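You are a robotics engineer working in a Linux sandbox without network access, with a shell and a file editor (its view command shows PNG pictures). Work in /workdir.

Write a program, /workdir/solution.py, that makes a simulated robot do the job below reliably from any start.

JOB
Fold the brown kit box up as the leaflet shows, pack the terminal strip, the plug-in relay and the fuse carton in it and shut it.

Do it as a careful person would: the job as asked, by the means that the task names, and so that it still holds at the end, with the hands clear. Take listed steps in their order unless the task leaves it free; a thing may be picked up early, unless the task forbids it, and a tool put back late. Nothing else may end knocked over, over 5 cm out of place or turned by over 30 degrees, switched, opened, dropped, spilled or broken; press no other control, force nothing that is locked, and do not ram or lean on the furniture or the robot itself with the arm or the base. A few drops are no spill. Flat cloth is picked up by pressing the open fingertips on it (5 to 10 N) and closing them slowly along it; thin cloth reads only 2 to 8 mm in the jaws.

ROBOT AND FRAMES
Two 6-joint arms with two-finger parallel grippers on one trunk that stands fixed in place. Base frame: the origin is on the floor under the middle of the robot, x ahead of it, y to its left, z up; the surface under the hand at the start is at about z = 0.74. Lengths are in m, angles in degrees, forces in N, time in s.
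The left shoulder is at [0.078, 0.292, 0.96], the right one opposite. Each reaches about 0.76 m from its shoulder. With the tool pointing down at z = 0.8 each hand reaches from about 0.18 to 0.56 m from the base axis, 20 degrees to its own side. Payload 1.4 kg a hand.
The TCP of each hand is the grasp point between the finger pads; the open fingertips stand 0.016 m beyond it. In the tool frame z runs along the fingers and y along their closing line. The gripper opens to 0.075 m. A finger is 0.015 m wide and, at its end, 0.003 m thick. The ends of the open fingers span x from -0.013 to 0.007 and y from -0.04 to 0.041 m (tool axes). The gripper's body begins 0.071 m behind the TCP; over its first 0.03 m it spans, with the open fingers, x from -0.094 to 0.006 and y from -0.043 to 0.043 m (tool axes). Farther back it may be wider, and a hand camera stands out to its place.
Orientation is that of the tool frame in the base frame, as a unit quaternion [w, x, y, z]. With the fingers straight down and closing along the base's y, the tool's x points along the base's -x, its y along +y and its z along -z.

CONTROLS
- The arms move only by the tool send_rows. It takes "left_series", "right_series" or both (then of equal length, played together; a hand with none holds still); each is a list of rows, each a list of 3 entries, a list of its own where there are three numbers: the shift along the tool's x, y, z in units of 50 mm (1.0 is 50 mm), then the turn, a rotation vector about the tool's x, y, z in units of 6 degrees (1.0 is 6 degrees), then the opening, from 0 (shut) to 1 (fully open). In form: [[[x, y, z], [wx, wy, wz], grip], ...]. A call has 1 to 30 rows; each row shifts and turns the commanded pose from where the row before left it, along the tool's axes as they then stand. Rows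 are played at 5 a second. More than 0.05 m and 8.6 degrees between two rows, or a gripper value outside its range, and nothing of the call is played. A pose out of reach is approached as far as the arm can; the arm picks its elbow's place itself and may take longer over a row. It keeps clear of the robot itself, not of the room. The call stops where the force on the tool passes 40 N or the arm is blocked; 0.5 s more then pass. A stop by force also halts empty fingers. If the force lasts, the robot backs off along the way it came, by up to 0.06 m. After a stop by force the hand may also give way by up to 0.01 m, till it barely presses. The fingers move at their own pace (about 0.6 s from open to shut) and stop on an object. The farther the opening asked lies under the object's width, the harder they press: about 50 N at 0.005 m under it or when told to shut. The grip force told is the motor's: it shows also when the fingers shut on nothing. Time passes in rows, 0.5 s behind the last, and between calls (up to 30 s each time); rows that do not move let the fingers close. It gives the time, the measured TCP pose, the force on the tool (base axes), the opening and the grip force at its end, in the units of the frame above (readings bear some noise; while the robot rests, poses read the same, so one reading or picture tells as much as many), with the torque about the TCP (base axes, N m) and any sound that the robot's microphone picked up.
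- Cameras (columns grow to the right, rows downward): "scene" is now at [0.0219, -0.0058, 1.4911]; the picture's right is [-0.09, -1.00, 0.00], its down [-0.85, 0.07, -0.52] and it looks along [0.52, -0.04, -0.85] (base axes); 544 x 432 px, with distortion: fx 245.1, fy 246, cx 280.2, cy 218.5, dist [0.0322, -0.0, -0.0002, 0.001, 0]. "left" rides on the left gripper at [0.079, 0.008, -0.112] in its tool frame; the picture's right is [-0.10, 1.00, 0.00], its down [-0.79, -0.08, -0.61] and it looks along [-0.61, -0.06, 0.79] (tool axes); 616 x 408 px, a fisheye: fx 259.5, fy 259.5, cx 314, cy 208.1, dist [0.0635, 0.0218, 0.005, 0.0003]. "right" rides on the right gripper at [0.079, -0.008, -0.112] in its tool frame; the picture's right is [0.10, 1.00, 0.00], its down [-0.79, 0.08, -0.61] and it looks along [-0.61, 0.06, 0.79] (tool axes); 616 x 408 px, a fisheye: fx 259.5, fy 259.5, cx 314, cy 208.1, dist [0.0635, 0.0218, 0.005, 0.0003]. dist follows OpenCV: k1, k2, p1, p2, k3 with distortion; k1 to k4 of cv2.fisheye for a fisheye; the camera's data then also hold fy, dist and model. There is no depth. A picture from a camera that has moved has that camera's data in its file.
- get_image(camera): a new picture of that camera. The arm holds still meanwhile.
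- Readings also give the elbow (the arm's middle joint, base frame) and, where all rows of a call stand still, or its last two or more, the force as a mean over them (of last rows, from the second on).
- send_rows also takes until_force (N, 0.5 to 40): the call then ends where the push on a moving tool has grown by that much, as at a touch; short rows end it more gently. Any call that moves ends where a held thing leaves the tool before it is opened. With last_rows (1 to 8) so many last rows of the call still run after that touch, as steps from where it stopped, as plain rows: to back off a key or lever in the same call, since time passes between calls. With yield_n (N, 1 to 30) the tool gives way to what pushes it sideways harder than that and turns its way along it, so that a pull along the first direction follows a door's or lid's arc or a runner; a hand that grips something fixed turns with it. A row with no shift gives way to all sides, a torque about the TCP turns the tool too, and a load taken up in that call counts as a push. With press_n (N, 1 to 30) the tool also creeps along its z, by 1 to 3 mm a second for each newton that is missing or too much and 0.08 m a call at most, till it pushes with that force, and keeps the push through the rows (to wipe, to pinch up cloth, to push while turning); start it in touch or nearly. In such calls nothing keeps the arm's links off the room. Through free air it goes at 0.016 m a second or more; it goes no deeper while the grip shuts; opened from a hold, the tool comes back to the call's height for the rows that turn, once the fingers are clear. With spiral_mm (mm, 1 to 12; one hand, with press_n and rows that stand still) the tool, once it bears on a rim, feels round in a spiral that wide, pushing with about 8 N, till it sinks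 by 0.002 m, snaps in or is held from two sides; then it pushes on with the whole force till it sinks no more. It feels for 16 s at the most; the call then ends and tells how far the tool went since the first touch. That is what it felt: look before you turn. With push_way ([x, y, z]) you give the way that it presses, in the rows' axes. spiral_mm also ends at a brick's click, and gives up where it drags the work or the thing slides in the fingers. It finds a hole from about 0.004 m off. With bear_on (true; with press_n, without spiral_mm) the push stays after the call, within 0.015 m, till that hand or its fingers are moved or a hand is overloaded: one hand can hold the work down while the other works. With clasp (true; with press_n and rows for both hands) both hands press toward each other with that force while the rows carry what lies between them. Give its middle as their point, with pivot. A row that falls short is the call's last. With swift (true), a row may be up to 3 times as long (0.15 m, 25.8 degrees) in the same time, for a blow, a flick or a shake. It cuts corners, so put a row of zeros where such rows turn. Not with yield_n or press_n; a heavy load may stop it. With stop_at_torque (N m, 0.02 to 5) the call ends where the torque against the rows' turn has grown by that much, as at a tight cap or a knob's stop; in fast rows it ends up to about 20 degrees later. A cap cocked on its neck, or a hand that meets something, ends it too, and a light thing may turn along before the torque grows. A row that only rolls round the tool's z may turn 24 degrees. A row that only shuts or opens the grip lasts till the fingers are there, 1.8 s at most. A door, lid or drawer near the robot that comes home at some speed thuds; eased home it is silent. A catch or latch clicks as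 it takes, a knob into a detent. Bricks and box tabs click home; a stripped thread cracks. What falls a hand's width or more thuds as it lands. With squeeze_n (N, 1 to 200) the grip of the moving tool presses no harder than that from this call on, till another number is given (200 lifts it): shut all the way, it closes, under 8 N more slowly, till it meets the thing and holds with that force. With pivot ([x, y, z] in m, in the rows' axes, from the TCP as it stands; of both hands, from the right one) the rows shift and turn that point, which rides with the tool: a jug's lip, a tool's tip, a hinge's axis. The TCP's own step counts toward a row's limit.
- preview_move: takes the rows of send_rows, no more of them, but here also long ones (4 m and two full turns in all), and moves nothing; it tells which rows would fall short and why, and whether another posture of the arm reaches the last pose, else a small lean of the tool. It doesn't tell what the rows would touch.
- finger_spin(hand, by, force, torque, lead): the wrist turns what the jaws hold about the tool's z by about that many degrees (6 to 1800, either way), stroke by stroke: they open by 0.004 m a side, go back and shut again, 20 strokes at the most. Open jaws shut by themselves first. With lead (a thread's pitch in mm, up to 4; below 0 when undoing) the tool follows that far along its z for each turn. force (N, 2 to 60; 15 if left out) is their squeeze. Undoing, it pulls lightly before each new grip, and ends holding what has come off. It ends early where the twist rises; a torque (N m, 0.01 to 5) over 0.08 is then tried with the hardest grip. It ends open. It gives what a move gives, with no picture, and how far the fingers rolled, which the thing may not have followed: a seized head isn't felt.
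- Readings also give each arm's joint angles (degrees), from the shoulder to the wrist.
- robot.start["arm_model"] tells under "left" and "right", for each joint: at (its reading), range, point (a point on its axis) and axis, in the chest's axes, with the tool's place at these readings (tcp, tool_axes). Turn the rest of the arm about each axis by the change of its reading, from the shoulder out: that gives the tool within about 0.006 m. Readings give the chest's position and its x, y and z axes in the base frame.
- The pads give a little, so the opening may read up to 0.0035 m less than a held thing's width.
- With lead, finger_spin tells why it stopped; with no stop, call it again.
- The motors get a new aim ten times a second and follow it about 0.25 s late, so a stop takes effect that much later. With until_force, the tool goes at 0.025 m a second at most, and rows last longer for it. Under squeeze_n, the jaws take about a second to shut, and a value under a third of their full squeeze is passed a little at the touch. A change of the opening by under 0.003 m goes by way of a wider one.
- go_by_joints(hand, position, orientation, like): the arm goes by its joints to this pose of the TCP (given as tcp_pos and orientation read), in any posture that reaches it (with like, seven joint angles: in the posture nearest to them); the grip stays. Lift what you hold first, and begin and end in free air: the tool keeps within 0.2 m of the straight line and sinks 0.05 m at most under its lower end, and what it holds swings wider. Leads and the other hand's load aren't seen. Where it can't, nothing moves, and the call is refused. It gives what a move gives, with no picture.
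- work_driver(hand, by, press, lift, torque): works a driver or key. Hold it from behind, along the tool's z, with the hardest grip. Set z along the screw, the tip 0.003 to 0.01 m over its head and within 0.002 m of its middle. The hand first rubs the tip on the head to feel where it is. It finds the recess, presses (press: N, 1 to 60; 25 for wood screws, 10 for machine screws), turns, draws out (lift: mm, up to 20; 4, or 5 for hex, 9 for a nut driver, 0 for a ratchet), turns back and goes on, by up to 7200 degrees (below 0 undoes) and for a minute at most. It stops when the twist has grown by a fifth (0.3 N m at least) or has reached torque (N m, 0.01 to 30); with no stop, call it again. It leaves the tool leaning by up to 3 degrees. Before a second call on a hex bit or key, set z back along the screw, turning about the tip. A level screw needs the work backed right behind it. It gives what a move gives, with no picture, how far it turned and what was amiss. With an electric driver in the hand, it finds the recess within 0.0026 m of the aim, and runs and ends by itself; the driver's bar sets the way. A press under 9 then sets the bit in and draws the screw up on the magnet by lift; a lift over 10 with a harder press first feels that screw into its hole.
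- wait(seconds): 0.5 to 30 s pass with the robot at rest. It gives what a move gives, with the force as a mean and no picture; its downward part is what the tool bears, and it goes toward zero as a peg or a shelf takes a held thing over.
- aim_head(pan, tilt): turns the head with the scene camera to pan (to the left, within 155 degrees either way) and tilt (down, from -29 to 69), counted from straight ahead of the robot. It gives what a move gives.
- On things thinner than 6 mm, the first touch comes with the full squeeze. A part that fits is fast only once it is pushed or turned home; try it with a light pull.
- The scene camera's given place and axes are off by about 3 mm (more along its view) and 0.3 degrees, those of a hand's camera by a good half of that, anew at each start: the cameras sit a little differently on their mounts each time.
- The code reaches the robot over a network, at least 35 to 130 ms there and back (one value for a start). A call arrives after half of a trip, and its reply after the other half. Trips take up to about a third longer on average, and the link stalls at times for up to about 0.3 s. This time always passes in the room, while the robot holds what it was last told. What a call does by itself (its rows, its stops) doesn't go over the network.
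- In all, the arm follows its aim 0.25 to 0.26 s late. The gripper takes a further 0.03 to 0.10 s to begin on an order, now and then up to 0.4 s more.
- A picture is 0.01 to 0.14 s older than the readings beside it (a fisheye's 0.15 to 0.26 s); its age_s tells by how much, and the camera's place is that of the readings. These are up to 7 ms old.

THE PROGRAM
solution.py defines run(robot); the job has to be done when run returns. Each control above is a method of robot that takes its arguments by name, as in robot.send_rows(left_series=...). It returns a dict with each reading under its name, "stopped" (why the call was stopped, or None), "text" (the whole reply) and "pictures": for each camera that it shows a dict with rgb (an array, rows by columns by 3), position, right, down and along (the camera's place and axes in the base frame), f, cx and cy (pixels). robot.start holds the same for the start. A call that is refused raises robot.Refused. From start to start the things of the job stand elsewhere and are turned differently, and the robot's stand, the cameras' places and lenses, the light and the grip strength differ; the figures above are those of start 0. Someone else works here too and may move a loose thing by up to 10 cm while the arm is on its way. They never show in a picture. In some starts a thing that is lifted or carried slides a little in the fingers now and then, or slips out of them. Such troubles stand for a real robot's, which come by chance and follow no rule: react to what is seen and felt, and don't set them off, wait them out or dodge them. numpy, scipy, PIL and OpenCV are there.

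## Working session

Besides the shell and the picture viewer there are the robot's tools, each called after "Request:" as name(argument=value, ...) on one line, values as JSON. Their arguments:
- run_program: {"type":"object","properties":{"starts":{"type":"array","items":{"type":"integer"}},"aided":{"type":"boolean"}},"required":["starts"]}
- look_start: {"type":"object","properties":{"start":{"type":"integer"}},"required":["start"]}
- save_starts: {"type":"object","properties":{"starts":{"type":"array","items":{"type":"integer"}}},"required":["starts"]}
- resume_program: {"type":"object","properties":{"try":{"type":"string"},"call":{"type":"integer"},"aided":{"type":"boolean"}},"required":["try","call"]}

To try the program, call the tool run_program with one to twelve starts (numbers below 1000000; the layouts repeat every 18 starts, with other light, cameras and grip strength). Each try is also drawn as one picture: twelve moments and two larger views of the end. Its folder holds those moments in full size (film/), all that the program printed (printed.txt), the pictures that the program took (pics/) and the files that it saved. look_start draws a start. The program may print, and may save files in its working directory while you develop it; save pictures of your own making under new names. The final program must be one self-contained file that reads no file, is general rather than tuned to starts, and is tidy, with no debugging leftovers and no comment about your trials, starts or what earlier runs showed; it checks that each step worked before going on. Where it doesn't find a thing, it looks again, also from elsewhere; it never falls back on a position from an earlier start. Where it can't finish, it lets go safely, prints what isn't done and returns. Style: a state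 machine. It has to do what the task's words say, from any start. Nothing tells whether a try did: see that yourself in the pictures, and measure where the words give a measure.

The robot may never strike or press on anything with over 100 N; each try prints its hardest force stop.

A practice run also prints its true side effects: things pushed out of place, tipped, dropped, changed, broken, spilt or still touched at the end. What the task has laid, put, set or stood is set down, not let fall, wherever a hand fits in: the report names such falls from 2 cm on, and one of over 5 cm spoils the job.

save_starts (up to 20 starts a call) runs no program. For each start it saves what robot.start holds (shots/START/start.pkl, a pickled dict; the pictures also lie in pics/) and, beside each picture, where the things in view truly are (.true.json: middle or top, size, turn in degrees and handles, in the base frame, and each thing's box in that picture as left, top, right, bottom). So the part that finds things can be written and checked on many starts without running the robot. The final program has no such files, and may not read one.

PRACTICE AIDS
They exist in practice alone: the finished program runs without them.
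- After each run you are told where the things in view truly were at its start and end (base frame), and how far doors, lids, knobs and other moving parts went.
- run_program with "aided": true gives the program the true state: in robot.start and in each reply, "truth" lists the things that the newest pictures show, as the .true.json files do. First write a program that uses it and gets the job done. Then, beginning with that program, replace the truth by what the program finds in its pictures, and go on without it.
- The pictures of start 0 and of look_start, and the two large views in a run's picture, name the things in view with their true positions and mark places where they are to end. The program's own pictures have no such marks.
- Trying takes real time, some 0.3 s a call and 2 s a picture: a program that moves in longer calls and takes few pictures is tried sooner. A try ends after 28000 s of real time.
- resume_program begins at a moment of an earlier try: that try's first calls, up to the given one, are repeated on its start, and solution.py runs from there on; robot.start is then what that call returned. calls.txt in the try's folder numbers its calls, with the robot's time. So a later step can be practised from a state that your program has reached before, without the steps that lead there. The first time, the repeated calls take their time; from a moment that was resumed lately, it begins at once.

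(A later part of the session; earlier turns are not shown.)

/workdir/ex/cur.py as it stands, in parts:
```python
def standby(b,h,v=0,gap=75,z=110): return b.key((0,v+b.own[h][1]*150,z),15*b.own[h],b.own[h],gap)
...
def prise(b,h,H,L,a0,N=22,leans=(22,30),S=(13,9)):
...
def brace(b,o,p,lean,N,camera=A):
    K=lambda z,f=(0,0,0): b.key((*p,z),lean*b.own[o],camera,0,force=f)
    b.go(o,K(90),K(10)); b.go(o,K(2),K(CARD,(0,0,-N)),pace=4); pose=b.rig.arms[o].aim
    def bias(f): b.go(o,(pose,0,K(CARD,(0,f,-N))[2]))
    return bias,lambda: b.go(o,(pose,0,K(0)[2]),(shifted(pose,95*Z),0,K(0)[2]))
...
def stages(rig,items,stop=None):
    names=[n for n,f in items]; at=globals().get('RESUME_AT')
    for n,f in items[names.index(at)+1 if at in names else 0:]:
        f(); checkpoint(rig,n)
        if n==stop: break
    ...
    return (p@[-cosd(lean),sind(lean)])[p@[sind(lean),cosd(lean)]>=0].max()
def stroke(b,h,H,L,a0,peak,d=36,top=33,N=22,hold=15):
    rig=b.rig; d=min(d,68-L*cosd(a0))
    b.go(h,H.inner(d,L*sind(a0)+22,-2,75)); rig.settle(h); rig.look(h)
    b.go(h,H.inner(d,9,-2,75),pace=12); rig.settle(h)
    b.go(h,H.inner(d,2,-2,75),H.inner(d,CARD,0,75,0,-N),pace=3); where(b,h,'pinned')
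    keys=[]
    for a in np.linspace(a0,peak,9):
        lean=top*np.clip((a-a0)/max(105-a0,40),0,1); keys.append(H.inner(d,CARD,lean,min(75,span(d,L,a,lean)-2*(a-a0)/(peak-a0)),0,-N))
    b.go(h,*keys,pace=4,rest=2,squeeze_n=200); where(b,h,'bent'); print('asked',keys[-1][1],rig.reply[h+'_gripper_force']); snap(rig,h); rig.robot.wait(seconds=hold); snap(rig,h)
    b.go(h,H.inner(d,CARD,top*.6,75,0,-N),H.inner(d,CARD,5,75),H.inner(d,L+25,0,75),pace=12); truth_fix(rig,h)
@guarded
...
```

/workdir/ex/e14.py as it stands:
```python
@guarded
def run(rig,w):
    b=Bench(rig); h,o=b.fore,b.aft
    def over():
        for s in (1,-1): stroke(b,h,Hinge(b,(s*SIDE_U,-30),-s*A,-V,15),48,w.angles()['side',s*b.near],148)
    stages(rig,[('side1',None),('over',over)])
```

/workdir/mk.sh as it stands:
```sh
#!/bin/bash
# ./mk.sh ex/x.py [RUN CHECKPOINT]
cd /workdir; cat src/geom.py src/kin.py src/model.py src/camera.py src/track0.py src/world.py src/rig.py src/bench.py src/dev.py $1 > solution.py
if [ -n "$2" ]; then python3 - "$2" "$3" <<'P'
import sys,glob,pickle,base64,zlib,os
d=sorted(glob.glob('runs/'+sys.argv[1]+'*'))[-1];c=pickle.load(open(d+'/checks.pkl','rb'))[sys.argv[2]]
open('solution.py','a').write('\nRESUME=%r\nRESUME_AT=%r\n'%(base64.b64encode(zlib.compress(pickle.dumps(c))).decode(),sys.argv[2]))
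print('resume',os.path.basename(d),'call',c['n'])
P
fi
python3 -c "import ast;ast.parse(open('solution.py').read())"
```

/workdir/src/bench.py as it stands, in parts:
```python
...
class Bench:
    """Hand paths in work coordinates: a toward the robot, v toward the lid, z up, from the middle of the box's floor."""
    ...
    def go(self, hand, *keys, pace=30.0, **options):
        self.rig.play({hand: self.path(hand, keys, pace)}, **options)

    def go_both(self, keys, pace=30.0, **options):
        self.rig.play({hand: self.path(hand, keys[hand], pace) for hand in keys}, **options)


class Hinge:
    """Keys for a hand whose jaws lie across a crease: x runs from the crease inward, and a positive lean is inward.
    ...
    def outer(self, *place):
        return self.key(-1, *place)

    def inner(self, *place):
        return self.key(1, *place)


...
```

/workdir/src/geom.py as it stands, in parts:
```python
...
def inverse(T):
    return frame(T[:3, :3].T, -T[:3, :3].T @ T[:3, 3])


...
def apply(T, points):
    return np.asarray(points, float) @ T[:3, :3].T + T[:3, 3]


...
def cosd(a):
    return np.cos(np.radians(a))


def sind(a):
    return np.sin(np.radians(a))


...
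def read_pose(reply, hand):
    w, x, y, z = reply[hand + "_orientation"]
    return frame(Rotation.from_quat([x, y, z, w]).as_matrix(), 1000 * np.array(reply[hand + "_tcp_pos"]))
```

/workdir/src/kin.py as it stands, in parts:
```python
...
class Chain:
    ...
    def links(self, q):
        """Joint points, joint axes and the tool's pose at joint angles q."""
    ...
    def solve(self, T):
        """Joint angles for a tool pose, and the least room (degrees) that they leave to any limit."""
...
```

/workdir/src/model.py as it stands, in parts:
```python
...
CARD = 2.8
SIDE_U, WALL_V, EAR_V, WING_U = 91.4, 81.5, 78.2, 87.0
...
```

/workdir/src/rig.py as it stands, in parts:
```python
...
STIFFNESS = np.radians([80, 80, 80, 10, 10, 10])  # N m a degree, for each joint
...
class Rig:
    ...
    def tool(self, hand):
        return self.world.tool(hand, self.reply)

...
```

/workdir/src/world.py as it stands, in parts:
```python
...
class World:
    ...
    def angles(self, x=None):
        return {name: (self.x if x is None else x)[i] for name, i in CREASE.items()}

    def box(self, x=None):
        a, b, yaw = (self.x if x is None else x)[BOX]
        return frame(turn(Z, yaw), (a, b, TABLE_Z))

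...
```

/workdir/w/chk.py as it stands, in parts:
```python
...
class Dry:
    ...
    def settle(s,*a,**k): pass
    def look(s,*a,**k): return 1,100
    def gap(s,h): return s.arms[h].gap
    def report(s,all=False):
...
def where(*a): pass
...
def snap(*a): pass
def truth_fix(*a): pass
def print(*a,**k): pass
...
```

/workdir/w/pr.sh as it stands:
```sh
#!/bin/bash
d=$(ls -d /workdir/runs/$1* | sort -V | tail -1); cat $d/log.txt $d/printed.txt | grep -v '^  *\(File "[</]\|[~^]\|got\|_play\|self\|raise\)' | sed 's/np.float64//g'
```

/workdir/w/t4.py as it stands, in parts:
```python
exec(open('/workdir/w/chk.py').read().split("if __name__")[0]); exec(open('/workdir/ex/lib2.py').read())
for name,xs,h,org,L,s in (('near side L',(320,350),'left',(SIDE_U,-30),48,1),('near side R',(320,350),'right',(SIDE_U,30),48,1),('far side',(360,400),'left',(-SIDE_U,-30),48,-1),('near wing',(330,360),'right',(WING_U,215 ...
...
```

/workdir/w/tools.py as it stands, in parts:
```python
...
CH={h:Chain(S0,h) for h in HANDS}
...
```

View /workdir/w/m.png

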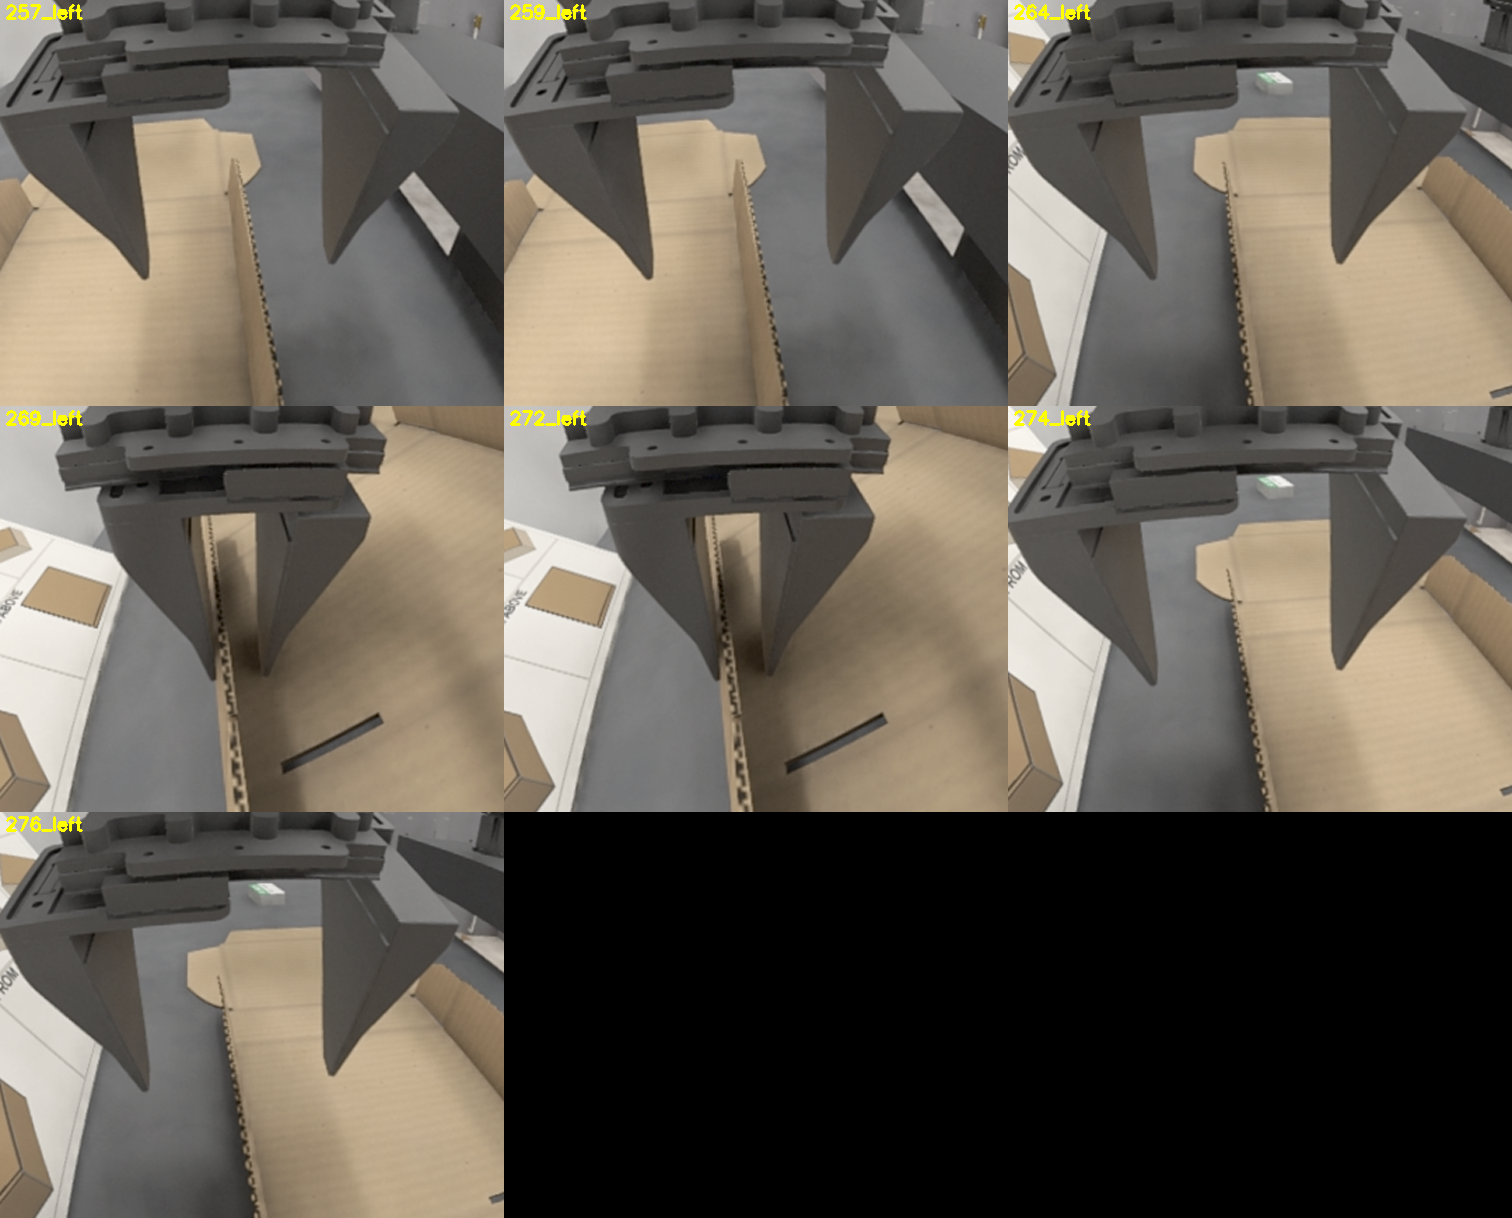

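```bash
cd /workdir; python3 - <<'E'
s=open('ex/lib2.py').read()
s=s.replace("def stroke(b,h,H,L,a0,peak,d=36,top=33,N=22,hold=15):","def stroke(b,h,H,L,a0,peak,d=58,top=33,N=22,hold=15,P=3):")
s=s.replace("-2*(a-a0)/(peak-a0)),0,-N))","-2*(a-a0)/(peak-a0)),P*min(1,(a-a0)/40),-N))")
s=s.replace("snap(rig,h); rig.robot.wait(seconds=hold); snap(rig,h)\n    b.go(h,H.inner(d,CARD,top*.6","rig.robot.wait(seconds=hold); truth_fix(rig,h); where(b,h,'seen')\n    b.go(h,H.inner(d,CARD,top*.6")
open('ex/lib2.py','w').write(s)
E
cat ex/lib2.py ex/e14.py > ex/cur.py; ./mk.sh ex/cur.py 038 side1
```

```text
resume 038_start1 call 199
```

Request:
resume_program(try="038_start1", call=199, aided=true)

```text
start 1: the program ran to its end; ended at 314 s after 7 calls; force stops 1, the hardest at 40 N; side effects: kit box is still touched; kit box right side is still touched; picture: runs/043_start1/film.png
truly, at the start (base frame, m): brown kit box middle [0.376, 0.073, 0.741], turned -179.0 degrees; terminal strip middle [0.473, 0.29, 0.75], turned 171.0 degrees; brown kit box inside top [0.376, 0.071, 0.743], turned -179.0 degrees; plug-in relay middle [0.428, 0.355, 0.75], turned -50.0 degrees; fuse carton middle [0.4, -0.413, 0.75], turned -79.0 degrees; brown kit box right back ear middle [0.263, -0.035, 0.741], turned to 0.0 degrees (shut 90.0, open 0.0); brown kit box right lid wing middle [0.275, -0.139, 0.741], turned to 0.0 degrees (shut 90.0, open 0.0); brown kit box back wall middle [0.378, -0.033, 0.741], turned to -0.0 degrees (shut 90.0, open 0.0); brown kit box lid middle [0.38, -0.134, 0.741], turned to 0.0 degrees (shut 90.0, open 0.0); brown kit box right side middle [0.26, 0.07, 0.741], turned to 0.0 degrees (shut 90.0, open 0.0); brown kit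 box lid flap middle [0.382, -0.23, 0.741], turned to 0.0 degrees (shut 90.0, open 0.0); brown kit box left lid wing middle [0.486, -0.134, 0.741], turned to 0.0 degrees (shut 90.0, open 0.0); brown kit box left back ear middle [0.493, -0.03, 0.741], turned to 0.0 degrees (shut 90.0, open 0.0); brown kit box right front ear middle [0.258, 0.178, 0.741], turned to -0.0 degrees (shut 90.0, open 0.0); brown kit box left side middle [0.491, 0.075, 0.741], turned to 0.0 degrees (shut 90.0, open 0.0); brown kit box front wall middle [0.373, 0.178, 0.741], turned to -0.0 degrees (shut 90.0, open 0.0)
truly, at the end (base frame, m): brown kit box middle [0.384, 0.058, 0.741], turned -178.0 degrees; terminal strip middle [0.473, 0.29, 0.75], turned 171.0 degrees; brown kit box inside top [0.384, 0.056, 0.743], turned -178.0 degrees; fuse carton middle [0.4, -0.413, 0.75], turned -79.0 degrees; brown kit box right side middle [0.301, 0.055, 0.764], turned to 111.2 degrees (shut 90.0, open 0.0); brown kit box right front ear middle [0.298, 0.163, 0.764], turned to -0.2 degrees (shut 90.0, open 0.0); brown kit box front wall middle [0.381, 0.164, 0.742], turned to 0.1 degrees (shut 90.0, open 0.0); brown kit box wall top middle [0.38, 0.191, 0.742], turned to 0.1 degrees (shut 90.0, open 0.0); brown kit box lid flap middle [0.394, -0.244, 0.742], turned to 0.2 degrees (shut 90.0, open 0.0); brown kit box right back ear middle [0.304, -0.05, 0.764], turned to -1.4 degrees (shut 90.0, open 0.0); brown kit box inner wall middle [0.379, 0.218, 0.742], turned to -0.0 degrees (shut 90.0, open 0.0); brown kit box lid middle [0.391, -0.148, 0.742], turned to -0.1 degrees (shut 90.0, open 0.0); brown kit box back wall middle [0.388, -0.048, 0.742], turned to 0.0 degrees (shut 90.0, open 0.0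); brown kit box left side middle [0.48, 0.061, 0.765], turned to 80.6 degrees (shut 90.0, open 0.0); brown kit box left front ear middle [0.476, 0.169, 0.765], turned to -1.0 degrees (shut 90.0, open 0.0); brown kit box left lid wing middle [0.497, -0.148, 0.742], turned to 1.3 degrees (shut 90.0, open 0.0)
truly, parts that move: brown kit box right back ear turns from 90 (shut) to 0 (open) degrees: 0 at the start, -1.4 to 0 on the way, -1.4 at the end; brown kit box right lid wing turns from 90 (shut) to 0 (open) degrees: 0 at the start, 0 to 0.3 on the way, 0.3 at the end; brown kit box back wall turns from 90 (shut) to 0 (open) degrees: -0 at the start, -0 to -0 on the way, 0 at the end; brown kit box lid turns from 90 (shut) to 0 (open) degrees: 0 at the start, -0.1 to 0 on the way, -0.1 at the end; brown kit box right side turns from 90 (shut) to 0 (open) degrees: 0 at the start, 0 to 111.2 on the way, 111.2 at the end; brown kit box lid flap turns from 90 (shut) to 0 (open) degrees: 0 at the start, 0 to 0.2 on the way, 0.2 at the end; brown kit box left lid wing turns from 90 (shut) to 0 (open) degrees: 0 at the start, 0 to 1.3 on the way, 1.3 at the end; brown kit box left back ear turns from 90 (shut) to 0 (open) degrees: 0 at the start, -1.1 to 0 on the way, -1.1 at the end
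```

```bash
cd /workdir; w/pr.sh | cut -c1-170
```

```text
#205 pinned left tip [ 36.4 -33.5   1.8] off [ 3.  -3.5 -2.3] gap 74.8 q [ 40  29 123  17  77 -46]
   !! call 206 stopped stopped in row 9 (left hand): the force on the tool passed its limit at 40 N (the readings are from after the stop); the commanded pose is now the 
^^^^^^^^^^^^^^^^^^^^^^^^^^^^^^^^^^^^^^^^^^^^^^^^^^^^^^^^^^^^^^^^^^^^^^
  File "solution.py", line 994, in stroke
    b.go(h,*keys,pace=4,rest=2,squeeze_n=200); where(b,h,'bent'); print('asked',keys[-1][1],rig.reply[h+'_gripper_force']); rig.robot.wait(seconds=hold); truth_fix(rig,h)
  File "solution.py", line 682, in go
  File "solution.py", line 778, in _logged
  File "solution.py", line 600, in play
<run_path>.Hindered: stopped in row 9 (left hand): the force on the tool passed its limit at 40 N (the readings are from after the stop); the commanded pose is now the me
```

```bash
cd /workdir; python3 - <<'E'
import pickle,numpy as np,glob
for r in ('042','043','037'):
    L=pickle.load(open(glob.glob(f'runs/{r}*/moves.pkl')[0],'rb'))
    for h,c,rep in L:
        F=np.array(rep[h+'_force'])
        if np.linalg.norm(F)>16: print(r,h,F,round(np.linalg.norm(F),1),rep[h+'_moment'],np.round(rep[h+'_joint angles']))
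E
tail -3 runs/043*/calls.txt | cut -c1-900
```

```text
042 left [-1.8 -1.  19.8] 19.9 [0.09, -0.79, -0.05] [ 42.  26.   0. 128.  15.  77. -43.]
042 left [-3.1 -2.1 18.9] 19.3 [0.07, 0.19, 0.02] [ 30.  54.   0.  84.  64.  58. -57.]
042 left [ 2.  -1.4 20.5] 20.6 [0.02, 0.85, 0.09] [ 26.  52.   0.  80.  39.  75. -60.]
043 left [-1.4 -1.3 18.9] 19.0 [0.11, -0.76, 0.0] [ 40.  29.   0. 123.  17.  77. -46.]
037 left [-6.8 -0.4 21.8] 22.8 [0.11, -0.65, 0.03] [ 29.  55.   0.  74.  47.  78. -60.]
037 left [ 0.4 -2.  19.9] 20.0 [0.08, 0.58, -0.04] [ 29.  54.   0.  77.  44.  78. -60.]
037 left [-7.5  0.2 22.1] 23.3 [0.06, -0.67, 0.02] [ 29.  56.   0.  74.  48.  78. -60.]
037 left [ 1.4 -2.3 19.7] 19.9 [0.15, 0.62, 0.01] [ 29.  54.   0.  77.  44.  78. -60.]
037 left [-7.4  0.  21.8] 23.0 [0.05, -0.72, 0.03] [ 29.  54.   0.  76.  46.  78. -59.]
037 left [ 1.8 -1.8 19.7] 19.9 [0.17, 0.7, -0.06] [ 29.  52.   0.  80.  43.  78. -59.]
037 left [ 4.4 -0.6 18. ] 18.5 [0.09, 0.56, -0.05] [ 46.  26.   0. 129.  13.  81. -41.]
037 left [-1.6  0.5 21.5] 21.6 [0.05, -0.69, 0.0] [ 46.  27.   0. 127.  16.  80. -42.]
037 left [-1.3 -1.9 19.5] 19.6 [0.1, -0.52, -0.04] [ 37.  42.   0. 100.  49.  66. -52.]
204 310.1 s send_rows
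205 312.1 s send_rows
206 314.4 s send_rows
```

```bash
cd /workdir; ls runs/043*/film runs/043*/; python3 - <<'E'
import cv2,glob
im=cv2.imread(glob.glob('runs/043*/film.png')[0]);print(im.shape)
cv2.imwrite('w/m.png',im[im.shape[0]//2:])
E
```

```text
runs/043_start1/:
calls.txt
film
film.png
log.txt
moves.pkl
pics
printed.txt
solution.py

runs/043_start1/film:
00_302s.png
01_302s.png
02_302s.png
03_302s.png
04_302s.png
05_302s.png
06_314s.png
07_314s.png
08_314s.png
09_314s.png
10_314s.png
11_314s.png
(1000, 1280, 3)
```

View /workdir/w/m.png

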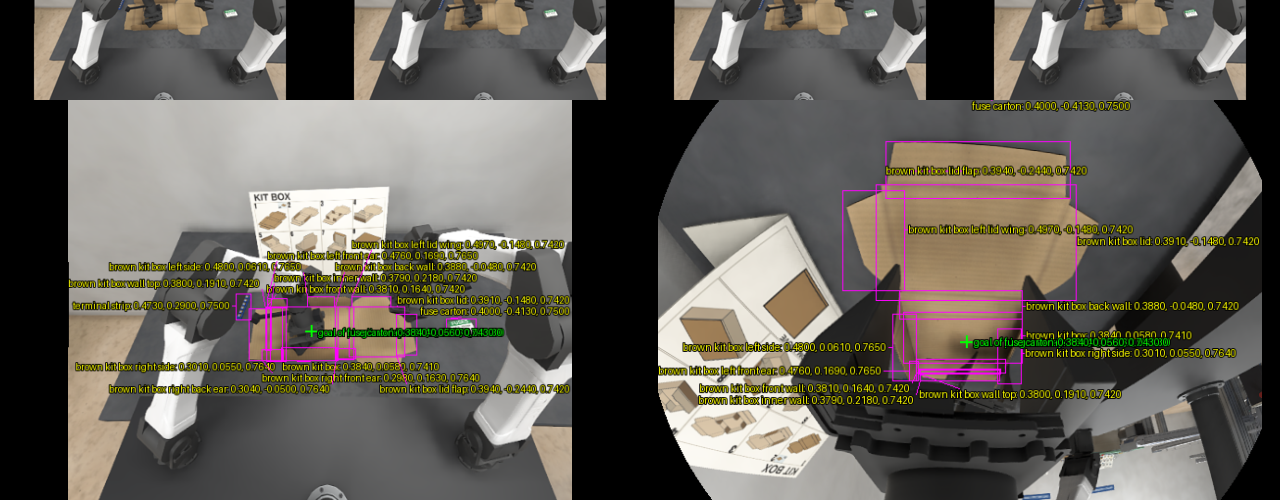

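```bash
cd /workdir; grep '!!' runs/043*/log.txt; grep -h "40 N" runs/0*/log.txt runs/0*/printed.txt | cut -c1-110 | sort | uniq -c | head; grep -l "40 N" runs/0*/log.txt runs/0*/printed.txt
```

```text
   !! call 206 stopped stopped in row 9 (left hand): the force on the tool passed its limit at 40 N (the readings are from after the stop); the commanded pose is now the measured one
      1    !! call 206 stopped stopped in row 9 (left hand): the force on the tool passed its limit at 40 N (the readi
      1    !! call 49 stopped stopped in row 2 (left hand): the force on the tool passed its limit at 40 N (the readin
      1    !! call 51 stopped stopped in row 3 (left hand): the force on the tool passed its limit at 40 N (the readin
      1    !! call 99 stopped stopped in row 3 (left hand): the force on the tool passed its limit at 40 N (the readin
      1 <run_path>.Hindered: stopped in row 3 (left hand): the force on the tool passed its limit at 40 N (the reading
      1 <run_path>.Hindered: stopped in row 9 (left hand): the force on the tool passed its limit at 40 N (the reading
runs/010_start1/log.txt
runs/016_start1/log.txt
runs/043_start1/log.txt
runs/016_start1/printed.txt
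```

```bash
cd /workdir; python3 - <<'E'
s=open('ex/lib2.py').read()
s=s.replace("    b.go(h,*keys,pace=4,rest=2,squeeze_n=200); where(b,h,'bent');","    for k in keys: b.go(h,k,pace=2,squeeze_n=200); where(b,h,str(rig.reply[h+'_force'])+str(rig.reply[h+'_gripper_force']))\n    where(b,h,'bent');")
open('ex/lib2.py','w').write(s)
E
cat ex/lib2.py ex/e14.py > ex/cur.py; ./mk.sh ex/cur.py 038 side1
```

```text
resume 038_start1 call 199
```

Request:
resume_program(try="038_start1", call=199, aided=true)

```text
start 1: the program ran to its end; ended at 392 s after 52 calls; force stops 0; side effects: none; picture: runs/044_start1/film.png
truly, at the start (base frame, m): brown kit box middle [0.376, 0.073, 0.741], turned -179.0 degrees; terminal strip middle [0.473, 0.29, 0.75], turned 171.0 degrees; brown kit box inside top [0.376, 0.071, 0.743], turned -179.0 degrees; plug-in relay middle [0.428, 0.355, 0.75], turned -50.0 degrees; fuse carton middle [0.4, -0.413, 0.75], turned -79.0 degrees; brown kit box right back ear middle [0.263, -0.035, 0.741], turned to 0.0 degrees (shut 90.0, open 0.0); brown kit box right lid wing middle [0.275, -0.139, 0.741], turned to 0.0 degrees (shut 90.0, open 0.0); brown kit box back wall middle [0.378, -0.033, 0.741], turned to -0.0 degrees (shut 90.0, open 0.0); brown kit box lid middle [0.38, -0.134, 0.741], turned to 0.0 degrees (shut 90.0, open 0.0); brown kit box right side middle [0.26, 0.07, 0.741], turned to 0.0 degrees (shut 90.0, open 0.0); brown kit box lid flap middle [0.382, -0.23, 0.741], turned to 0.0 degrees (shut 90.0, open 0.0); brown kit box left lid wing middle [0.486, -0.134, 0.741], turned to 0.0 degrees (shut 90.0, open 0.0); brown kit box left back ear middle [0.493, -0.03, 0.741], turned to 0.0 degrees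 (shut 90.0, open 0.0); brown kit box right front ear middle [0.258, 0.178, 0.741], turned to -0.0 degrees (shut 90.0, open 0.0); brown kit box left side middle [0.491, 0.075, 0.741], turned to 0.0 degrees (shut 90.0, open 0.0); brown kit box front wall middle [0.373, 0.178, 0.741], turned to -0.0 degrees (shut 90.0, open 0.0)
truly, at the end (base frame, m): brown kit box middle [0.374, 0.059, 0.742], turned -176.0 degrees; terminal strip middle [0.473, 0.29, 0.75], turned 171.0 degrees; brown kit box inside top [0.374, 0.057, 0.743], turned -176.0 degrees; plug-in relay middle [0.428, 0.355, 0.75], turned -50.0 degrees; fuse carton middle [0.4, -0.413, 0.75], turned -79.0 degrees; brown kit box left side middle [0.469, 0.064, 0.765], turned to 81.4 degrees (shut 90.0, open 0.0); brown kit box left front ear middle [0.463, 0.172, 0.765], turned to -1.1 degrees (shut 90.0, open 0.0); brown kit box lid flap middle [0.392, -0.243, 0.742], turned to 0.2 degrees (shut 90.0, open 0.0); brown kit box front wall middle [0.367, 0.164, 0.742], turned to 0.2 degrees (shut 90.0, open 0.0); brown kit box lid middle [0.387, -0.147, 0.741], turned to 0.0 degrees (shut 90.0, open 0.0); brown kit box left back ear middle [0.476, -0.04, 0.765], turned to -1.2 degrees (shut 90.0, open 0.0); brown kit box wall top middle [0.365, 0.191, 0.742], turned to 0.1 degrees (shut 90.0, open 0.0); brown kit box left lid wing middle [0.492, -0.144, 0.742], turned to 1.2 degrees (shut 90.0, open 0.0); brown kit box inner wall middle [0.364, 0.218, 0.742], turned to -0.0 degrees (shut 90.0, open 0.0); brown kit box back wall middle [0.38, -0.047, 0.742], turned to -0.0 degrees (shut 90.0, open 0.0); brown kit box right side middle [0.281, 0.053, 0.766], turned to 86.5 degrees (shut 90.0, open 0.0)
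truly, parts that move: brown kit box right back ear turns from 90 (shut) to 0 (open) degrees: 0 at the start, -26.1 to 0 on the way, -10.4 at the end; brown kit box right lid wing turns from 90 (shut) to 0 (open) degrees: 0 at the start, 0 to 0.3 on the way, 0.3 at the end; brown kit box back wall turns from 90 (shut) to 0 (open) degrees: -0 at the start, -0 to -0 on the way, -0 at the end; brown kit box lid turns from 90 (shut) to 0 (open) degrees: 0 at the start, 0 to 0 on the way, 0 at the end; brown kit box right side turns from 90 (shut) to 0 (open) degrees: 0 at the start, 0 to 145.5 on the way, 86.5 at the end; brown kit box lid flap turns from 90 (shut) to 0 (open) degrees: 0 at the start, 0 to 0.2 on the way, 0.2 at the end; brown kit box left lid wing turns from 90 (shut) to 0 (open) degrees: 0 at the start, 0 to 1.3 on the way, 1.2 at the end; brown kit box left back ear turns from 90 (shut) to 0 (open) degrees: 0 at the start, -1.3 to 0 on the way, -1.2 at the end
```

```bash
cd /workdir; w/pr.sh | cut -c1-170
```

```text
#205 pinned left tip [ 36.7 -32.9   1.9] off [ 3.3 -2.9 -2.2] gap 74.8 q [ 40  29 123  17  77 -46]
#206 [-2.5, -0.2, 19.6]0.0 left tip [ 37.6 -33.3   1.9] off [ 4.2 -3.3 -2.2] gap 67.8 q [ 40  29 122  18  77 -46]
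#207 [-3.2, -0.9, 20.4]0.0 left tip [ 37.6 -33.8   1.9] off [ 4.2 -3.8 -2.5] gap 67.8 q [ 37  33 115  28  73 -48]
#208 [-3.8, -1.0, 20.3]0.2 left tip [ 34.2 -33.9   2.4] off [ 0.8 -3.9 -2.4] gap 62.2 q [ 35  37 107  37  69 -51]
#209 [-3.2, -1.5, 20.3]0.0 left tip [ 33.4 -34.1   2.5] off [ 0.  -4.1 -2.6] gap 58.8 q [ 33  43  98  47  65 -53]
#210 [-4.6, -0.2, 19.4]0.0 left tip [ 32.8 -34.3   2.3] off [-0.6 -4.3 -3.1] gap 52.9 q [ 31  49  88  58  62 -56]
#211 [-6.8, -0.9, 20.8]0.0 left tip [ 33.2 -34.6   2.2] off [-0.2 -4.6 -3.3] gap 47.0 q [ 29  55  80  65  60 -58]
#212 [-6.0, -0.7, 19.3]0.1 left tip [ 33.6 -34.4   2.2] off [ 0.2 -4.4 -3.3] gap 41.7 q [ 29  55  79  66  60 -59]
#213 [-6.5, 0.5, 21.1]2.2 left tip [ 35.6 -34.7   2.5] off [ 2.2 -4.7 -3.1] gap 37.2 q [ 29  56  78  66  59 -59]
#214 [-5.2, -0.5, 19.7]5.8 left tip [ 39.4 -35.2   2.8] off [ 6.  -5.2 -2.7] gap 31.4 q [ 29  57  77  67  59 -59]
#214 bent left tip [ 39.4 -35.2   2.8] off [ 6.  -5.2 -2.7] gap 31.4 q [ 29  57  77  67  59 -59]
asked 30.51680390843751 5.8
#216  left truth ([0.386, 0.058, 0.741], -178.0, 0) {'s+': 145.5, 'fe+': -26.1, 'be+': -26.1, 's-': 80.5, 'fe-': -0.9, 'w-': 1.2}
#218 seen left tip [ 39.3 -30.3   7.3] off [ 4.7 -1.1  1.8] gap 30.8 q [ 29  57  77  67  59 -59]
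#220  left truth ([0.386, 0.059, 0.742], -178.0, 0) {'s+': 86.8, 'fe+': -10.4, 'be+': -10.4, 's-': 80.5, 'fe-': -0.9, 'w-': 1.2}
#234 pinned left tip [-33.5 -30.1   2.5] off [-0.1 -0.1 -1.6] gap 75.0 q [ 27  48  87  35  75 -58]
#235 [-0.1, -0.3, 20.4]0.1 left tip [-34.1 -30.8   2.4] off [-0.7 -0.8 -1.7] gap 66.9 q [ 28  48  89  34  75 -58]
#236 [2.6, -1.1, 17.0]0.0 left tip [-33.6 -29.1   3.3] off [-0.2  0.9 -1.1] gap 66.9 q [ 29  42  98  24  78 -57]
#237 [2.5, -1.3, 14.9]0.1 left tip [-31.8 -28.7   4.1] off [ 1.6  1.3 -0.7] gap 61.6 q [ 31  38 107  13  82 -56]
#238 [2.5, -1.5, 12.0]0.0 left tip [-31.6 -28.3   4.3] off [ 1.8  1.7 -0.8] gap 58.0 q [ 33  34 116   3  86 -55]
#239 [2.7, -2.4, 10.9]0.1 left tip [-31.6 -27.9   4.3] off [ 1.8  2.1 -1.1] gap 52.6 q [ 35  32 123  -8  91 -56]
#240 [3.7, -2.3, 8.7]0.1 left tip [-31.8 -27.2   4.7] off [ 1.6  2.8 -0.9] gap 47.3 q [ 37  32 128 -16  94 -56]
#241 [2.5, -2.1, 8.8]0.1 left tip [-31.9 -28.4   4.5] off [ 1.5  1.6 -1. ] gap 42.0 q [ 37  32 129 -18  94 -56]
#242 [2.9, -1.3, 11.1]0.1 left tip [-31.8 -29.1   3.6] off [ 1.6  0.9 -2. ] gap 36.1 q [ 38  32 129 -18  95 -56]
#243 [3.8, -0.9, 7.2]0.7 left tip [-33.  -30.1   4.4] off [ 0.4 -0.1 -1.2] gap 30.2 q [ 38  32 130 -18  95 -56]
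#243 bent left tip [-33.  -30.1   4.4] off [ 0.4 -0.1 -1.2] gap 30.2 q [ 38  32 130 -18  95 -56]
asked 30.51680390843751 0.7
#245  left truth ([0.376, 0.059, 0.741], -177.0, 0) {'s+': 86.5, 'fe+': -10.4, 's-': 134.7, 'fe-': -1.2, 'be-': -1.3, 'w-': 1.2}
#247 seen left tip [-44.3 -31.2   4.2] off [-0.2 -2.3 -1.3] gap 30.2 q [ 38  32 130 -19  95 -56]
#249  left truth ([0.374, 0.059, 0.742], -176.0, 0) {'s+': 86.5, 'fe+': -10.4, 's-': 81.4, 'fe-': -1.1, 'be-': -1.2, 'w-': 1.2}
== checkpoint over at call 251
```

```bash
cd /workdir; cat > /tmp/a.py <<'E'
exec(open('/workdir/w/tools.py').read())
L=pickle.load(open(glob.glob('runs/044*/moves.pkl')[0],'rb'))
for h,c,rep in L:
    F=np.array(rep[h+'_force'])
    if np.linalg.norm(F)>6:
        ch=CH[h];T=read_pose(rep,h);q=ch.solve(T)[0];qc=ch.solve(c)[0];p,a,t=ch.links(q)
        Am=np.cross(a,apply(t,[0,0,0])-p)/1000
        tau=-(Am@F+a@np.array(rep[h+'_moment']))
        print(np.round(q),'lead',np.round(c[:3,3]-T[:3,3]),'K dq',np.round((qc-q)*STIFFNESS,1),'read',np.round(tau,1),F)
E
python3 /tmp/a.py
```

```text
[ 40.  29. 123.  17.  77. -46.] lead [-53.  38. -29.] K dq [-0.3  7.1  3.7  1.  -0.3  0.2] read [-0.7  6.1  3.8  0.8 -0.   0.2] [-1.3 -1.6 18. ]
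[ 40.  29. 122.  18.  77. -46.] lead [-51.  38. -30.] K dq [-0.5  7.   4.1  0.9 -0.3  0.1] read [-0.6  6.3  3.4  0.4 -0.1  0.1] [-2.5 -0.2 19.6]
[ 37.  33. 115.  28.  73. -48.] lead [-35.  31. -32.] K dq [-1.1  7.4  3.8  0.3 -0.   0. ] read [-1.   6.6  3.2 -0.1  0.3 -0. ] [-3.2 -0.9 20.4]
[ 35.  37. 107.  37.  69. -51.] lead [-16.  23. -36.] K dq [-0.9  7.5  2.8 -0.3  0.3 -0.1] read [-1.1  6.4  2.6 -0.8  0.6 -0.2] [-3.8 -1.  20.3]
[ 33.  43.  98.  47.  65. -53.] lead [  5.  15. -42.] K dq [-1.   7.4  2.1 -1.1  0.6 -0.3] read [-1.1  6.6  2.6 -1.2  0.9 -0.3] [-3.2 -1.5 20.3]
[ 31.  49.  88.  58.  62. -56.] lead [ 25.   9. -51.] K dq [-1.2  7.2  1.6 -1.9  0.9 -0.5] read [-1.   5.9  1.3 -2.2  1.  -0.5] [-4.6 -0.2 19.4]
[ 29.  55.  80.  65.  60. -58.] lead [ 38.   6. -58.] K dq [-1.2  7.2  0.9 -2.4  1.  -0.6] read [-1.7  6.   0.7 -3.1  1.3 -0.7] [-6.8 -0.9 20.8]
[ 29.  55.  79.  66.  60. -59.] lead [ 40.   6. -59.] K dq [-1.1  7.   1.2 -2.5  1.1 -0.6] read [-1.5  5.6  0.7 -2.9  1.3 -0.6] [-6.  -0.7 19.3]
[ 29.  56.  78.  66.  59. -59.] lead [ 43.   5. -60.] K dq [-1.2  6.9  1.  -2.6  1.1 -0.6] read [-1.2  5.9  0.5 -3.4  1.3 -0.8] [-6.5  0.5 21.1]
[ 29.  57.  77.  67.  59. -59.] lead [ 47.   5. -60.] K dq [-1.   6.5  1.  -2.7  1.3 -0.7] read [-1.2  5.4  0.4 -3.3  1.4 -0.8] [-5.2 -0.5 19.7]
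[ 27.  48.  87.  35.  75. -58.] lead [-29.  27. -52.] K dq [ 0.4  7.5  5.2 -0.3  0.7 -0.2] read [-0.1  8.7  5.1  0.2  0.6 -0.2] [ 2.3 -1.7 20.8]
[ 28.  48.  89.  34.  75. -58.] lead [-32.  25. -52.] K dq [ 0.6  7.7  4.8 -0.2  0.6 -0.1] read [-0.1  8.1  4.1 -0.3  0.5 -0.2] [-0.1 -0.3 20.4]
[ 29.  42.  98.  24.  78. -57.] lead [-47.  31. -47.] K dq [ 0.5  6.5  5.3  0.5  0.4 -0. ] read [ 0.2  7.1  4.7  0.8  0.2 -0. ] [ 2.6 -1.1 17. ]
[ 31.  38. 107.  13.  82. -56.] lead [-52.  30. -42.] K dq [0.6 5.4 4.6 0.9 0.1 0.1] read [0.1 6.4 4.6 1.3 0.  0.1] [ 2.5 -1.3 14.9]
[ 33.  34. 116.   3.  86. -55.] lead [-54.  30. -41.] K dq [ 0.8  4.4  4.3  1.2 -0.   0.2] read [ 0.   5.3  4.1  1.5 -0.1  0.1] [ 2.5 -1.5 12. ]
[ 35.  32. 123.  -8.  91. -56.] lead [-54.  30. -41.] K dq [ 0.8  3.7  4.2  1.3 -0.2  0.1] read [-0.3  4.8  4.1  1.7 -0.1  0.2] [ 2.7 -2.4 10.9]
[ 37.  32. 128. -16.  94. -56.] lead [-54.  30. -42.] K dq [ 0.9  3.4  4.3  1.4 -0.2  0.2] read [-0.   4.2  4.   1.9 -0.2  0.2] [ 3.7 -2.3  8.7]
[ 37.  32. 129. -18.  94. -56.] lead [-54.  29. -42.] K dq [ 1.   3.5  3.5  1.5 -0.2  0.3] read [-0.2  4.   3.5  1.6 -0.2  0.2] [ 2.5 -2.1  8.8]
[ 38.  32. 129. -18.  95. -56.] lead [-58.  32. -48.] K dq [ 1.   5.   3.7  1.5 -0.3  0.3] read [ 0.1  4.9  4.1  1.9 -0.4  0.4] [ 2.9 -1.3 11.1]
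[ 38.  32. 130. -18.  95. -56.] lead [-55.  28. -42.] K dq [ 1.3  3.3  3.7  1.5 -0.3  0.4] read [ 0.5  3.6  3.3  1.6 -0.4  0.3] [ 3.8 -0.9  7.2]
```

```bash
cd /workdir; cat >> ex/lib2.py <<'E'
def sweep(b,h,H,L,a0,peak,k=3.4,hold=15,gap=44):
    rig=b.rig; l0=np.clip(a0-35,-20,-2); e=min(L*sind(a0)/cosd(l0),15)
    def K(a,out=0,up=0,load=1):
        lean=np.interp(a,[a0,max(a0+30,100)],[l0,10]); s=min(a-lean,90); way=a-s if a-lean<90 else a-90
        x=-L*cosd(a)-1.4*sind(a)-e*sind(way); z=1+L*sind(a)-1.4*cosd(a)-e*cosd(way)
        F=load*k*np.clip(a-a0,0,.45*a+6.6)/(L*sind(s) if s<90 else L-e)
        return H.outer(x-out,max(z+up,0),lean,gap,F*cosd(way),-F*sind(way))
    def reached():
        key=K(peak); p=apply(inverse(b.world.box())@rig.tool(h),key[2][3:])*b.mirror; x=(p[:2]-H.origin)@H.inward; z=p[2]-1.4-5*sind(H.tilt)
        return 180-np.degrees(np.arctan2(z-1.4,x)) ,np.hypot(x,z)
    b.go(h,K(a0,8,e+24)); rig.settle(h); rig.look(h)
    b.go(h,K(a0,8,4),pace=8); rig.settle(h)
    b.go(h,K(a0,7,-1),K(a0,0,-1),pace=4); where(b,h,f'hook e {e:.1f} lean {l0:.0f}'); snap(rig,h)
    last=a0
    for top in (45,90,peak-10):
        if top>last+5: b.go(h,*[K(a) for a in np.arange(top,last,-8)[::-1]],pace=5); where(b,h,f'{top}'); snap(rig,h); last=top
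    for i in range(4):
        a,r=reached(); print('reached',a,r)
        if a>peak-1.5: break
        last+=min(peak-a,12); b.go(h,K(last),pace=3,rest=1)
    rig.robot.wait(seconds=hold); where(b,h,'top'); snap(rig,h)
    b.go(h,*[K(a,0,0,f) for a,f in ((135,.7),(120,.4),(105,.2),(90,0))],K(85,10,0,0),K(85,10,e+22,0),pace=12); truth_fix(rig,h)
E
cat > ex/e14.py <<'E'
@guarded
def run(rig,w):
    b=Bench(rig); h,o=b.fore,b.aft
    HH=lambda s,t: Hinge(b,(s*SIDE_U,-45),-s*A,-V,t)
    def over():
        bias,free=brace(b,o,(0,66),38,19)
        for s in (1,-1): sweep(b,h,HH(s,18),48,w.angles()['side',s*b.near],148)
        free(); b.go_both({b.fore:[standby(b,b.fore)],b.aft:[standby(b,b.aft,120)]})
    stages(rig,[('at1',None),('pr',lambda:prise(b,h,HH(1,12),48,0)),('over',over)])
E
cat > /tmp/d.py <<'E'
exec(open('/workdir/ex/lib2.py').read())
def run(rig,w):
    b=Bench(rig); h,o=b.fore,b.aft
    b.go_both({h:[standby(b,h)],o:[standby(b,o,120)]})
    bias,free=brace(b,o,(0,66),38,19)
    for s,a in ((1,11),(-1,11),(-1,80)):
        rig.tag=f's{s} a{a}'; sweep(b,h,Hinge(b,(s*SIDE_U,-45),-s*A,-V,18),48,a,148)
E
sed -i 's/^    def gap(s,h)/    def tool(s,h): return s.arms[h].aim\n    def gap(s,h)/; s/.h.:45/"h":66/' w/chk.py
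python3 w/chk.py /tmp/d.py "[(345,50,180),(397,50,180)]";cat ex/lib2.py ex/e14.py > ex/cur.py; ./mk.sh ex/cur.py 037 at1
```

```text
(345, 50, 180)
   s1 a11 body l -35 [123. -45.  14.]
   s1 a11 hands 59 [ 38. -45.  20.]
   s-1 a11 room l -2 (array([-123.,  -45.,   43.]), array([ 22.,  73.,  33.,  87.,  65., -68.]))
   s-1 a11 hands 59 [-38. -45.  20.]
   s-1 a80 hands 58 [-42. -45.  18.]
(397, 50, 180)
   s1 a11 hands 59 [ 38. -45.  20.]
   s-1 a11 room l -20 (array([-110.,  -45.,   21.]), array([ 22.,  83.,  15.,  90.,  68., -67.]))
   s-1 a11 hands 59 [-38. -45.  20.]
   s-1 a80 hands 58 [-42. -45.  18.]
resume 037_start1 call 133
```

```bash
cd /workdir; sed -i 's/(0,66)/(0,70)/; s/SIDE_U,-45)/SIDE_U,-48)/' ex/e14.py;cat ex/lib2.py ex/e14.py > ex/cur.py; ./mk.sh ex/cur.py 037 at1
```

```text
resume 037_start1 call 133
```

Request:
resume_program(try="037_start1", call=133, aided=true)

```text
start 1: the program ran to its end; ended at 299 s after 66 calls; force stops 0; side effects: none; picture: runs/045_start1/film.png
truly, at the start (base frame, m): brown kit box middle [0.376, 0.073, 0.741], turned -179.0 degrees; terminal strip middle [0.473, 0.29, 0.75], turned 171.0 degrees; brown kit box inside top [0.376, 0.071, 0.743], turned -179.0 degrees; plug-in relay middle [0.428, 0.355, 0.75], turned -50.0 degrees; fuse carton middle [0.4, -0.413, 0.75], turned -79.0 degrees; brown kit box right back ear middle [0.263, -0.035, 0.741], turned to 0.0 degrees (shut 90.0, open 0.0); brown kit box right lid wing middle [0.275, -0.139, 0.741], turned to 0.0 degrees (shut 90.0, open 0.0); brown kit box back wall middle [0.378, -0.033, 0.741], turned to -0.0 degrees (shut 90.0, open 0.0); brown kit box lid middle [0.38, -0.134, 0.741], turned to 0.0 degrees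 (shut 90.0, open 0.0); brown kit box right side middle [0.26, 0.07, 0.741], turned to 0.0 degrees (shut 90.0, open 0.0); brown kit box lid flap middle [0.382, -0.23, 0.741], turned to 0.0 degrees (shut 90.0, open 0.0); brown kit box left lid wing middle [0.486, -0.134, 0.741], turned to 0.0 degrees (shut 90.0, open 0.0); brown kit box left back ear middle [0.493, -0.03, 0.741], turned to 0.0 degrees (shut 90.0, open 0.0); brown kit box right front ear middle [0.258, 0.178, 0.741], turned to -0.0 degrees (shut 90.0, open 0.0); brown kit box left side middle [0.491, 0.075, 0.741], turned to 0.0 degrees (shut 90.0, open 0.0); brown kit box front wall middle [0.373, 0.178, 0.741], turned to -0.0 degrees (shut 90.0, open 0.0)
truly, at the end (base frame, m): brown kit box middle [0.407, 0.044, 0.742], turned 174.0 degrees; terminal strip middle [0.473, 0.29, 0.75], turned 171.0 degrees; brown kit box inside top [0.407, 0.042, 0.743], turned 174.0 degrees; plug-in relay middle [0.428, 0.355, 0.75], turned -50.0 degrees; fuse carton middle [0.4, -0.413, 0.75], turned -79.0 degrees; brown kit box inner wall middle [0.425, 0.203, 0.742], turned to -0.0 degrees (shut 90.0, open 0.0); brown kit box wall top middle [0.422, 0.177, 0.742], turned to 0.1 degrees (shut 90.0, open 0.0); brown kit box lid flap middle [0.374, -0.256, 0.742], turned to 0.1 degrees (shut 90.0, open 0.0); brown kit box front wall middle [0.419, 0.149, 0.742], turned to -0.0 degrees (shut 90.0, open 0.0); brown kit box lid middle [0.385, -0.161, 0.741], turned to -0.0 degrees (shut 90.0, open 0.0); brown kit box left front ear middle [0.514, 0.14, 0.765], turned to -1.1 degrees (shut 90.0, open 0.0); brown kit box right front ear middle [0.307, 0.163, 0.753], turned to 0.1 degrees (shut 90.0, open 0.0); brown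 kit box left lid wing middle [0.489, -0.175, 0.742], turned to 0.1 degrees (shut 90.0, open 0.0); brown kit box right lid wing middle [0.28, -0.152, 0.742], turned to 0.3 degrees (shut 90.0, open 0.0); brown kit box left side middle [0.502, 0.034, 0.765], turned to 81.3 degrees (shut 90.0, open 0.0); brown kit box back wall middle [0.396, -0.061, 0.741], turned to 0.0 degrees (shut 90.0, open 0.0)
truly, parts that move: brown kit box right back ear turns from 90 (shut) to 0 (open) degrees: 0 at the start, 0 to 1.2 on the way, 1.1 at the end; brown kit box right lid wing turns from 90 (shut) to 0 (open) degrees: 0 at the start, 0 to 0.3 on the way, 0.3 at the end; brown kit box back wall turns from 90 (shut) to 0 (open) degrees: -0 at the start, -0 to 2.9 on the way, 0 at the end; brown kit box lid turns from 90 (shut) to 0 (open) degrees: 0 at the start, -0.3 to 0 on the way, -0 at the end; brown kit box right side turns from 90 (shut) to 0 (open) degrees: 0 at the start, 0 to 45.8 on the way, 27.6 at the end; brown kit box lid flap turns from 90 (shut) to 0 (open) degrees: 0 at the start, 0 to 0.1 on the way, 0.1 at the end; brown kit box left lid wing turns from 90 (shut) to 0 (open) degrees: 0 at the start, 0 to 0.2 on the way, 0.1 at the end; brown kit box left back ear turns from 90 (shut) to 0 (open) degrees: 0 at the start, -37.1 to 0 on the way, -18.9 at the end
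```

```bash
cd /workdir; w/pr.sh | cut -c1-170
```

```text
#139 squeezed left tip [ 74.9 -50.8   2.3] off [ 5.5 -2.8 -1.7] gap 64.4 q [ 43  25 130  14  80 -44]
#140 leant left tip [ 75.1 -53.2   2.1] off [ 5.7 -5.2 -2.8] gap 60.5 q [ 34  40 103  48  66 -54]
#141  left truth ([0.397, 0.051, 0.741], 180.0, 0) {'s+': 34.4, 'be+': 0.9}
#143  left truth ([0.397, 0.051, 0.742], 180.0, 0) {'s+': 11.2, 'be+': 0.9}
== checkpoint pr at call 145
#154 hook e 9.9 lean -20 left tip [142.  -49.4   3. ] off [ 6.6 -1.4  0.5] gap 45.1 q [ 51  15 150 -12  91 -41]
#155  left truth ([0.397, 0.051, 0.741], 180.0, 0) {'s+': 11.2, 'be+': 0.9, 's-': 81.0, 'be-': -1.2}
#156 45 left tip [132.8 -50.3  22.4] off [ 8.  -2.3 -3.7] gap 45.1 q [ 43  15 138   7  80 -45]
#157  left truth ([0.398, 0.051, 0.745], 179.0, 2) {'back': 2.4, 's+': 27.3, 'be+': 0.9, 's-': 81.0, 'be-': -1.2}
#158 90 left tip [106.7 -60.8  36.5] off [ 12.8 -12.8  -4.6] gap 45.1 q [ 33  27 117  33  70 -53]
#159  left truth ([0.412, 0.048, 0.745], 173.0, 3) {'back': 2.9, 's+': 45.2, 'be+': 1.2, 's-': 80.0, 'be-': -1.1}
#160 138 left tip [ 95.3 -66.   29.6] off [ 31.2 -18.   -0. ] gap 45.6 q [ 30  35 107  42  67 -56]
#161  left truth ([0.42, 0.044, 0.741], 170.0, 0) {'s+': 45.7, 'be+': 1.2, 's-': 79.5, 'be-': -1.1}
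reached 81.31441049282698 26.89377254116302
reached 72.80147575398843 17.066191300327095
reached 72.94326270424182 16.496166429415453
reached 72.07368606191142 16.04219768050677
#166 top left tip [ 96.7 -69.6  18.1] off [ 43.3 -21.6  16. ] gap 45.6 q [ 30  39 104  44  67 -57]
#167  left truth ([0.425, 0.041, 0.741], 167.0, 0) {'s+': 30.3, 'be+': 1.1, 's-': 78.4, 'be-': -1.3}
#169  left truth ([0.425, 0.041, 0.741], 167.0, 0) {'s+': 27.7, 'be+': 1.1, 's-': 78.4, 'be-': -1.3}
#182 hook e 15.0 lean -2 left tip [-102.6  -48.7   33.8] off [-0.7 -0.7  0.4] gap 44.8 q [ 25  65  47  65  70 -75]
#183  left truth ([0.425, 0.041, 0.741], 167.0, 0) {'s+': 27.7, 'be+': 1.1, 's-': 78.4, 'fe-': -1.1, 'be-': -1.3}
#184 90 left tip [-94.8 -49.4  34.4] off [-1.3 -1.4 -1.3] gap 45.1 q [ 25  56  64  51  71 -75]
#185  left truth ([0.425, 0.041, 0.741], 167.0, 0) {'s+': 27.7, 'be+': 1.1, 's-': 82.9, 'fe-': -1.1, 'be-': -7.3}
#186 138 left tip [-71.9 -51.1  27. ] off [-4.1 -3.1  0.9] gap 45.4 q [ 27  44  90  29  73 -74]
#187  left truth ([0.42, 0.042, 0.741], 169.0, 0) {'s+': 27.7, 'be+': 1.1, 's-': 104.8, 'fe-': -1.1, 'be-': -36.4}
reached 130.67560847779265 30.970065135378725
reached 135.2261661065491 28.940211646093818
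reached 146.0028070562061 23.843401204250586
reached 145.81668317751175 23.78109279635278
#192 top left tip [-73.1 -50.7  17. ] off [-13.4  -2.7   4.8] gap 45.4 q [ 27  44  94  23  74 -73]
#193  left truth ([0.417, 0.042, 0.741], 170.0, 0) {'s+': 27.7, 'be+': 1.1, 's-': 105.4, 'fe-': -1.1, 'be-': -36.1}
#195  left truth ([0.407, 0.043, 0.741], 174.0, 0) {'s+': 27.6, 'be+': 1.1, 's-': 81.3, 'fe-': -1.1, 'be-': -18.9}
== checkpoint over at call 199
```

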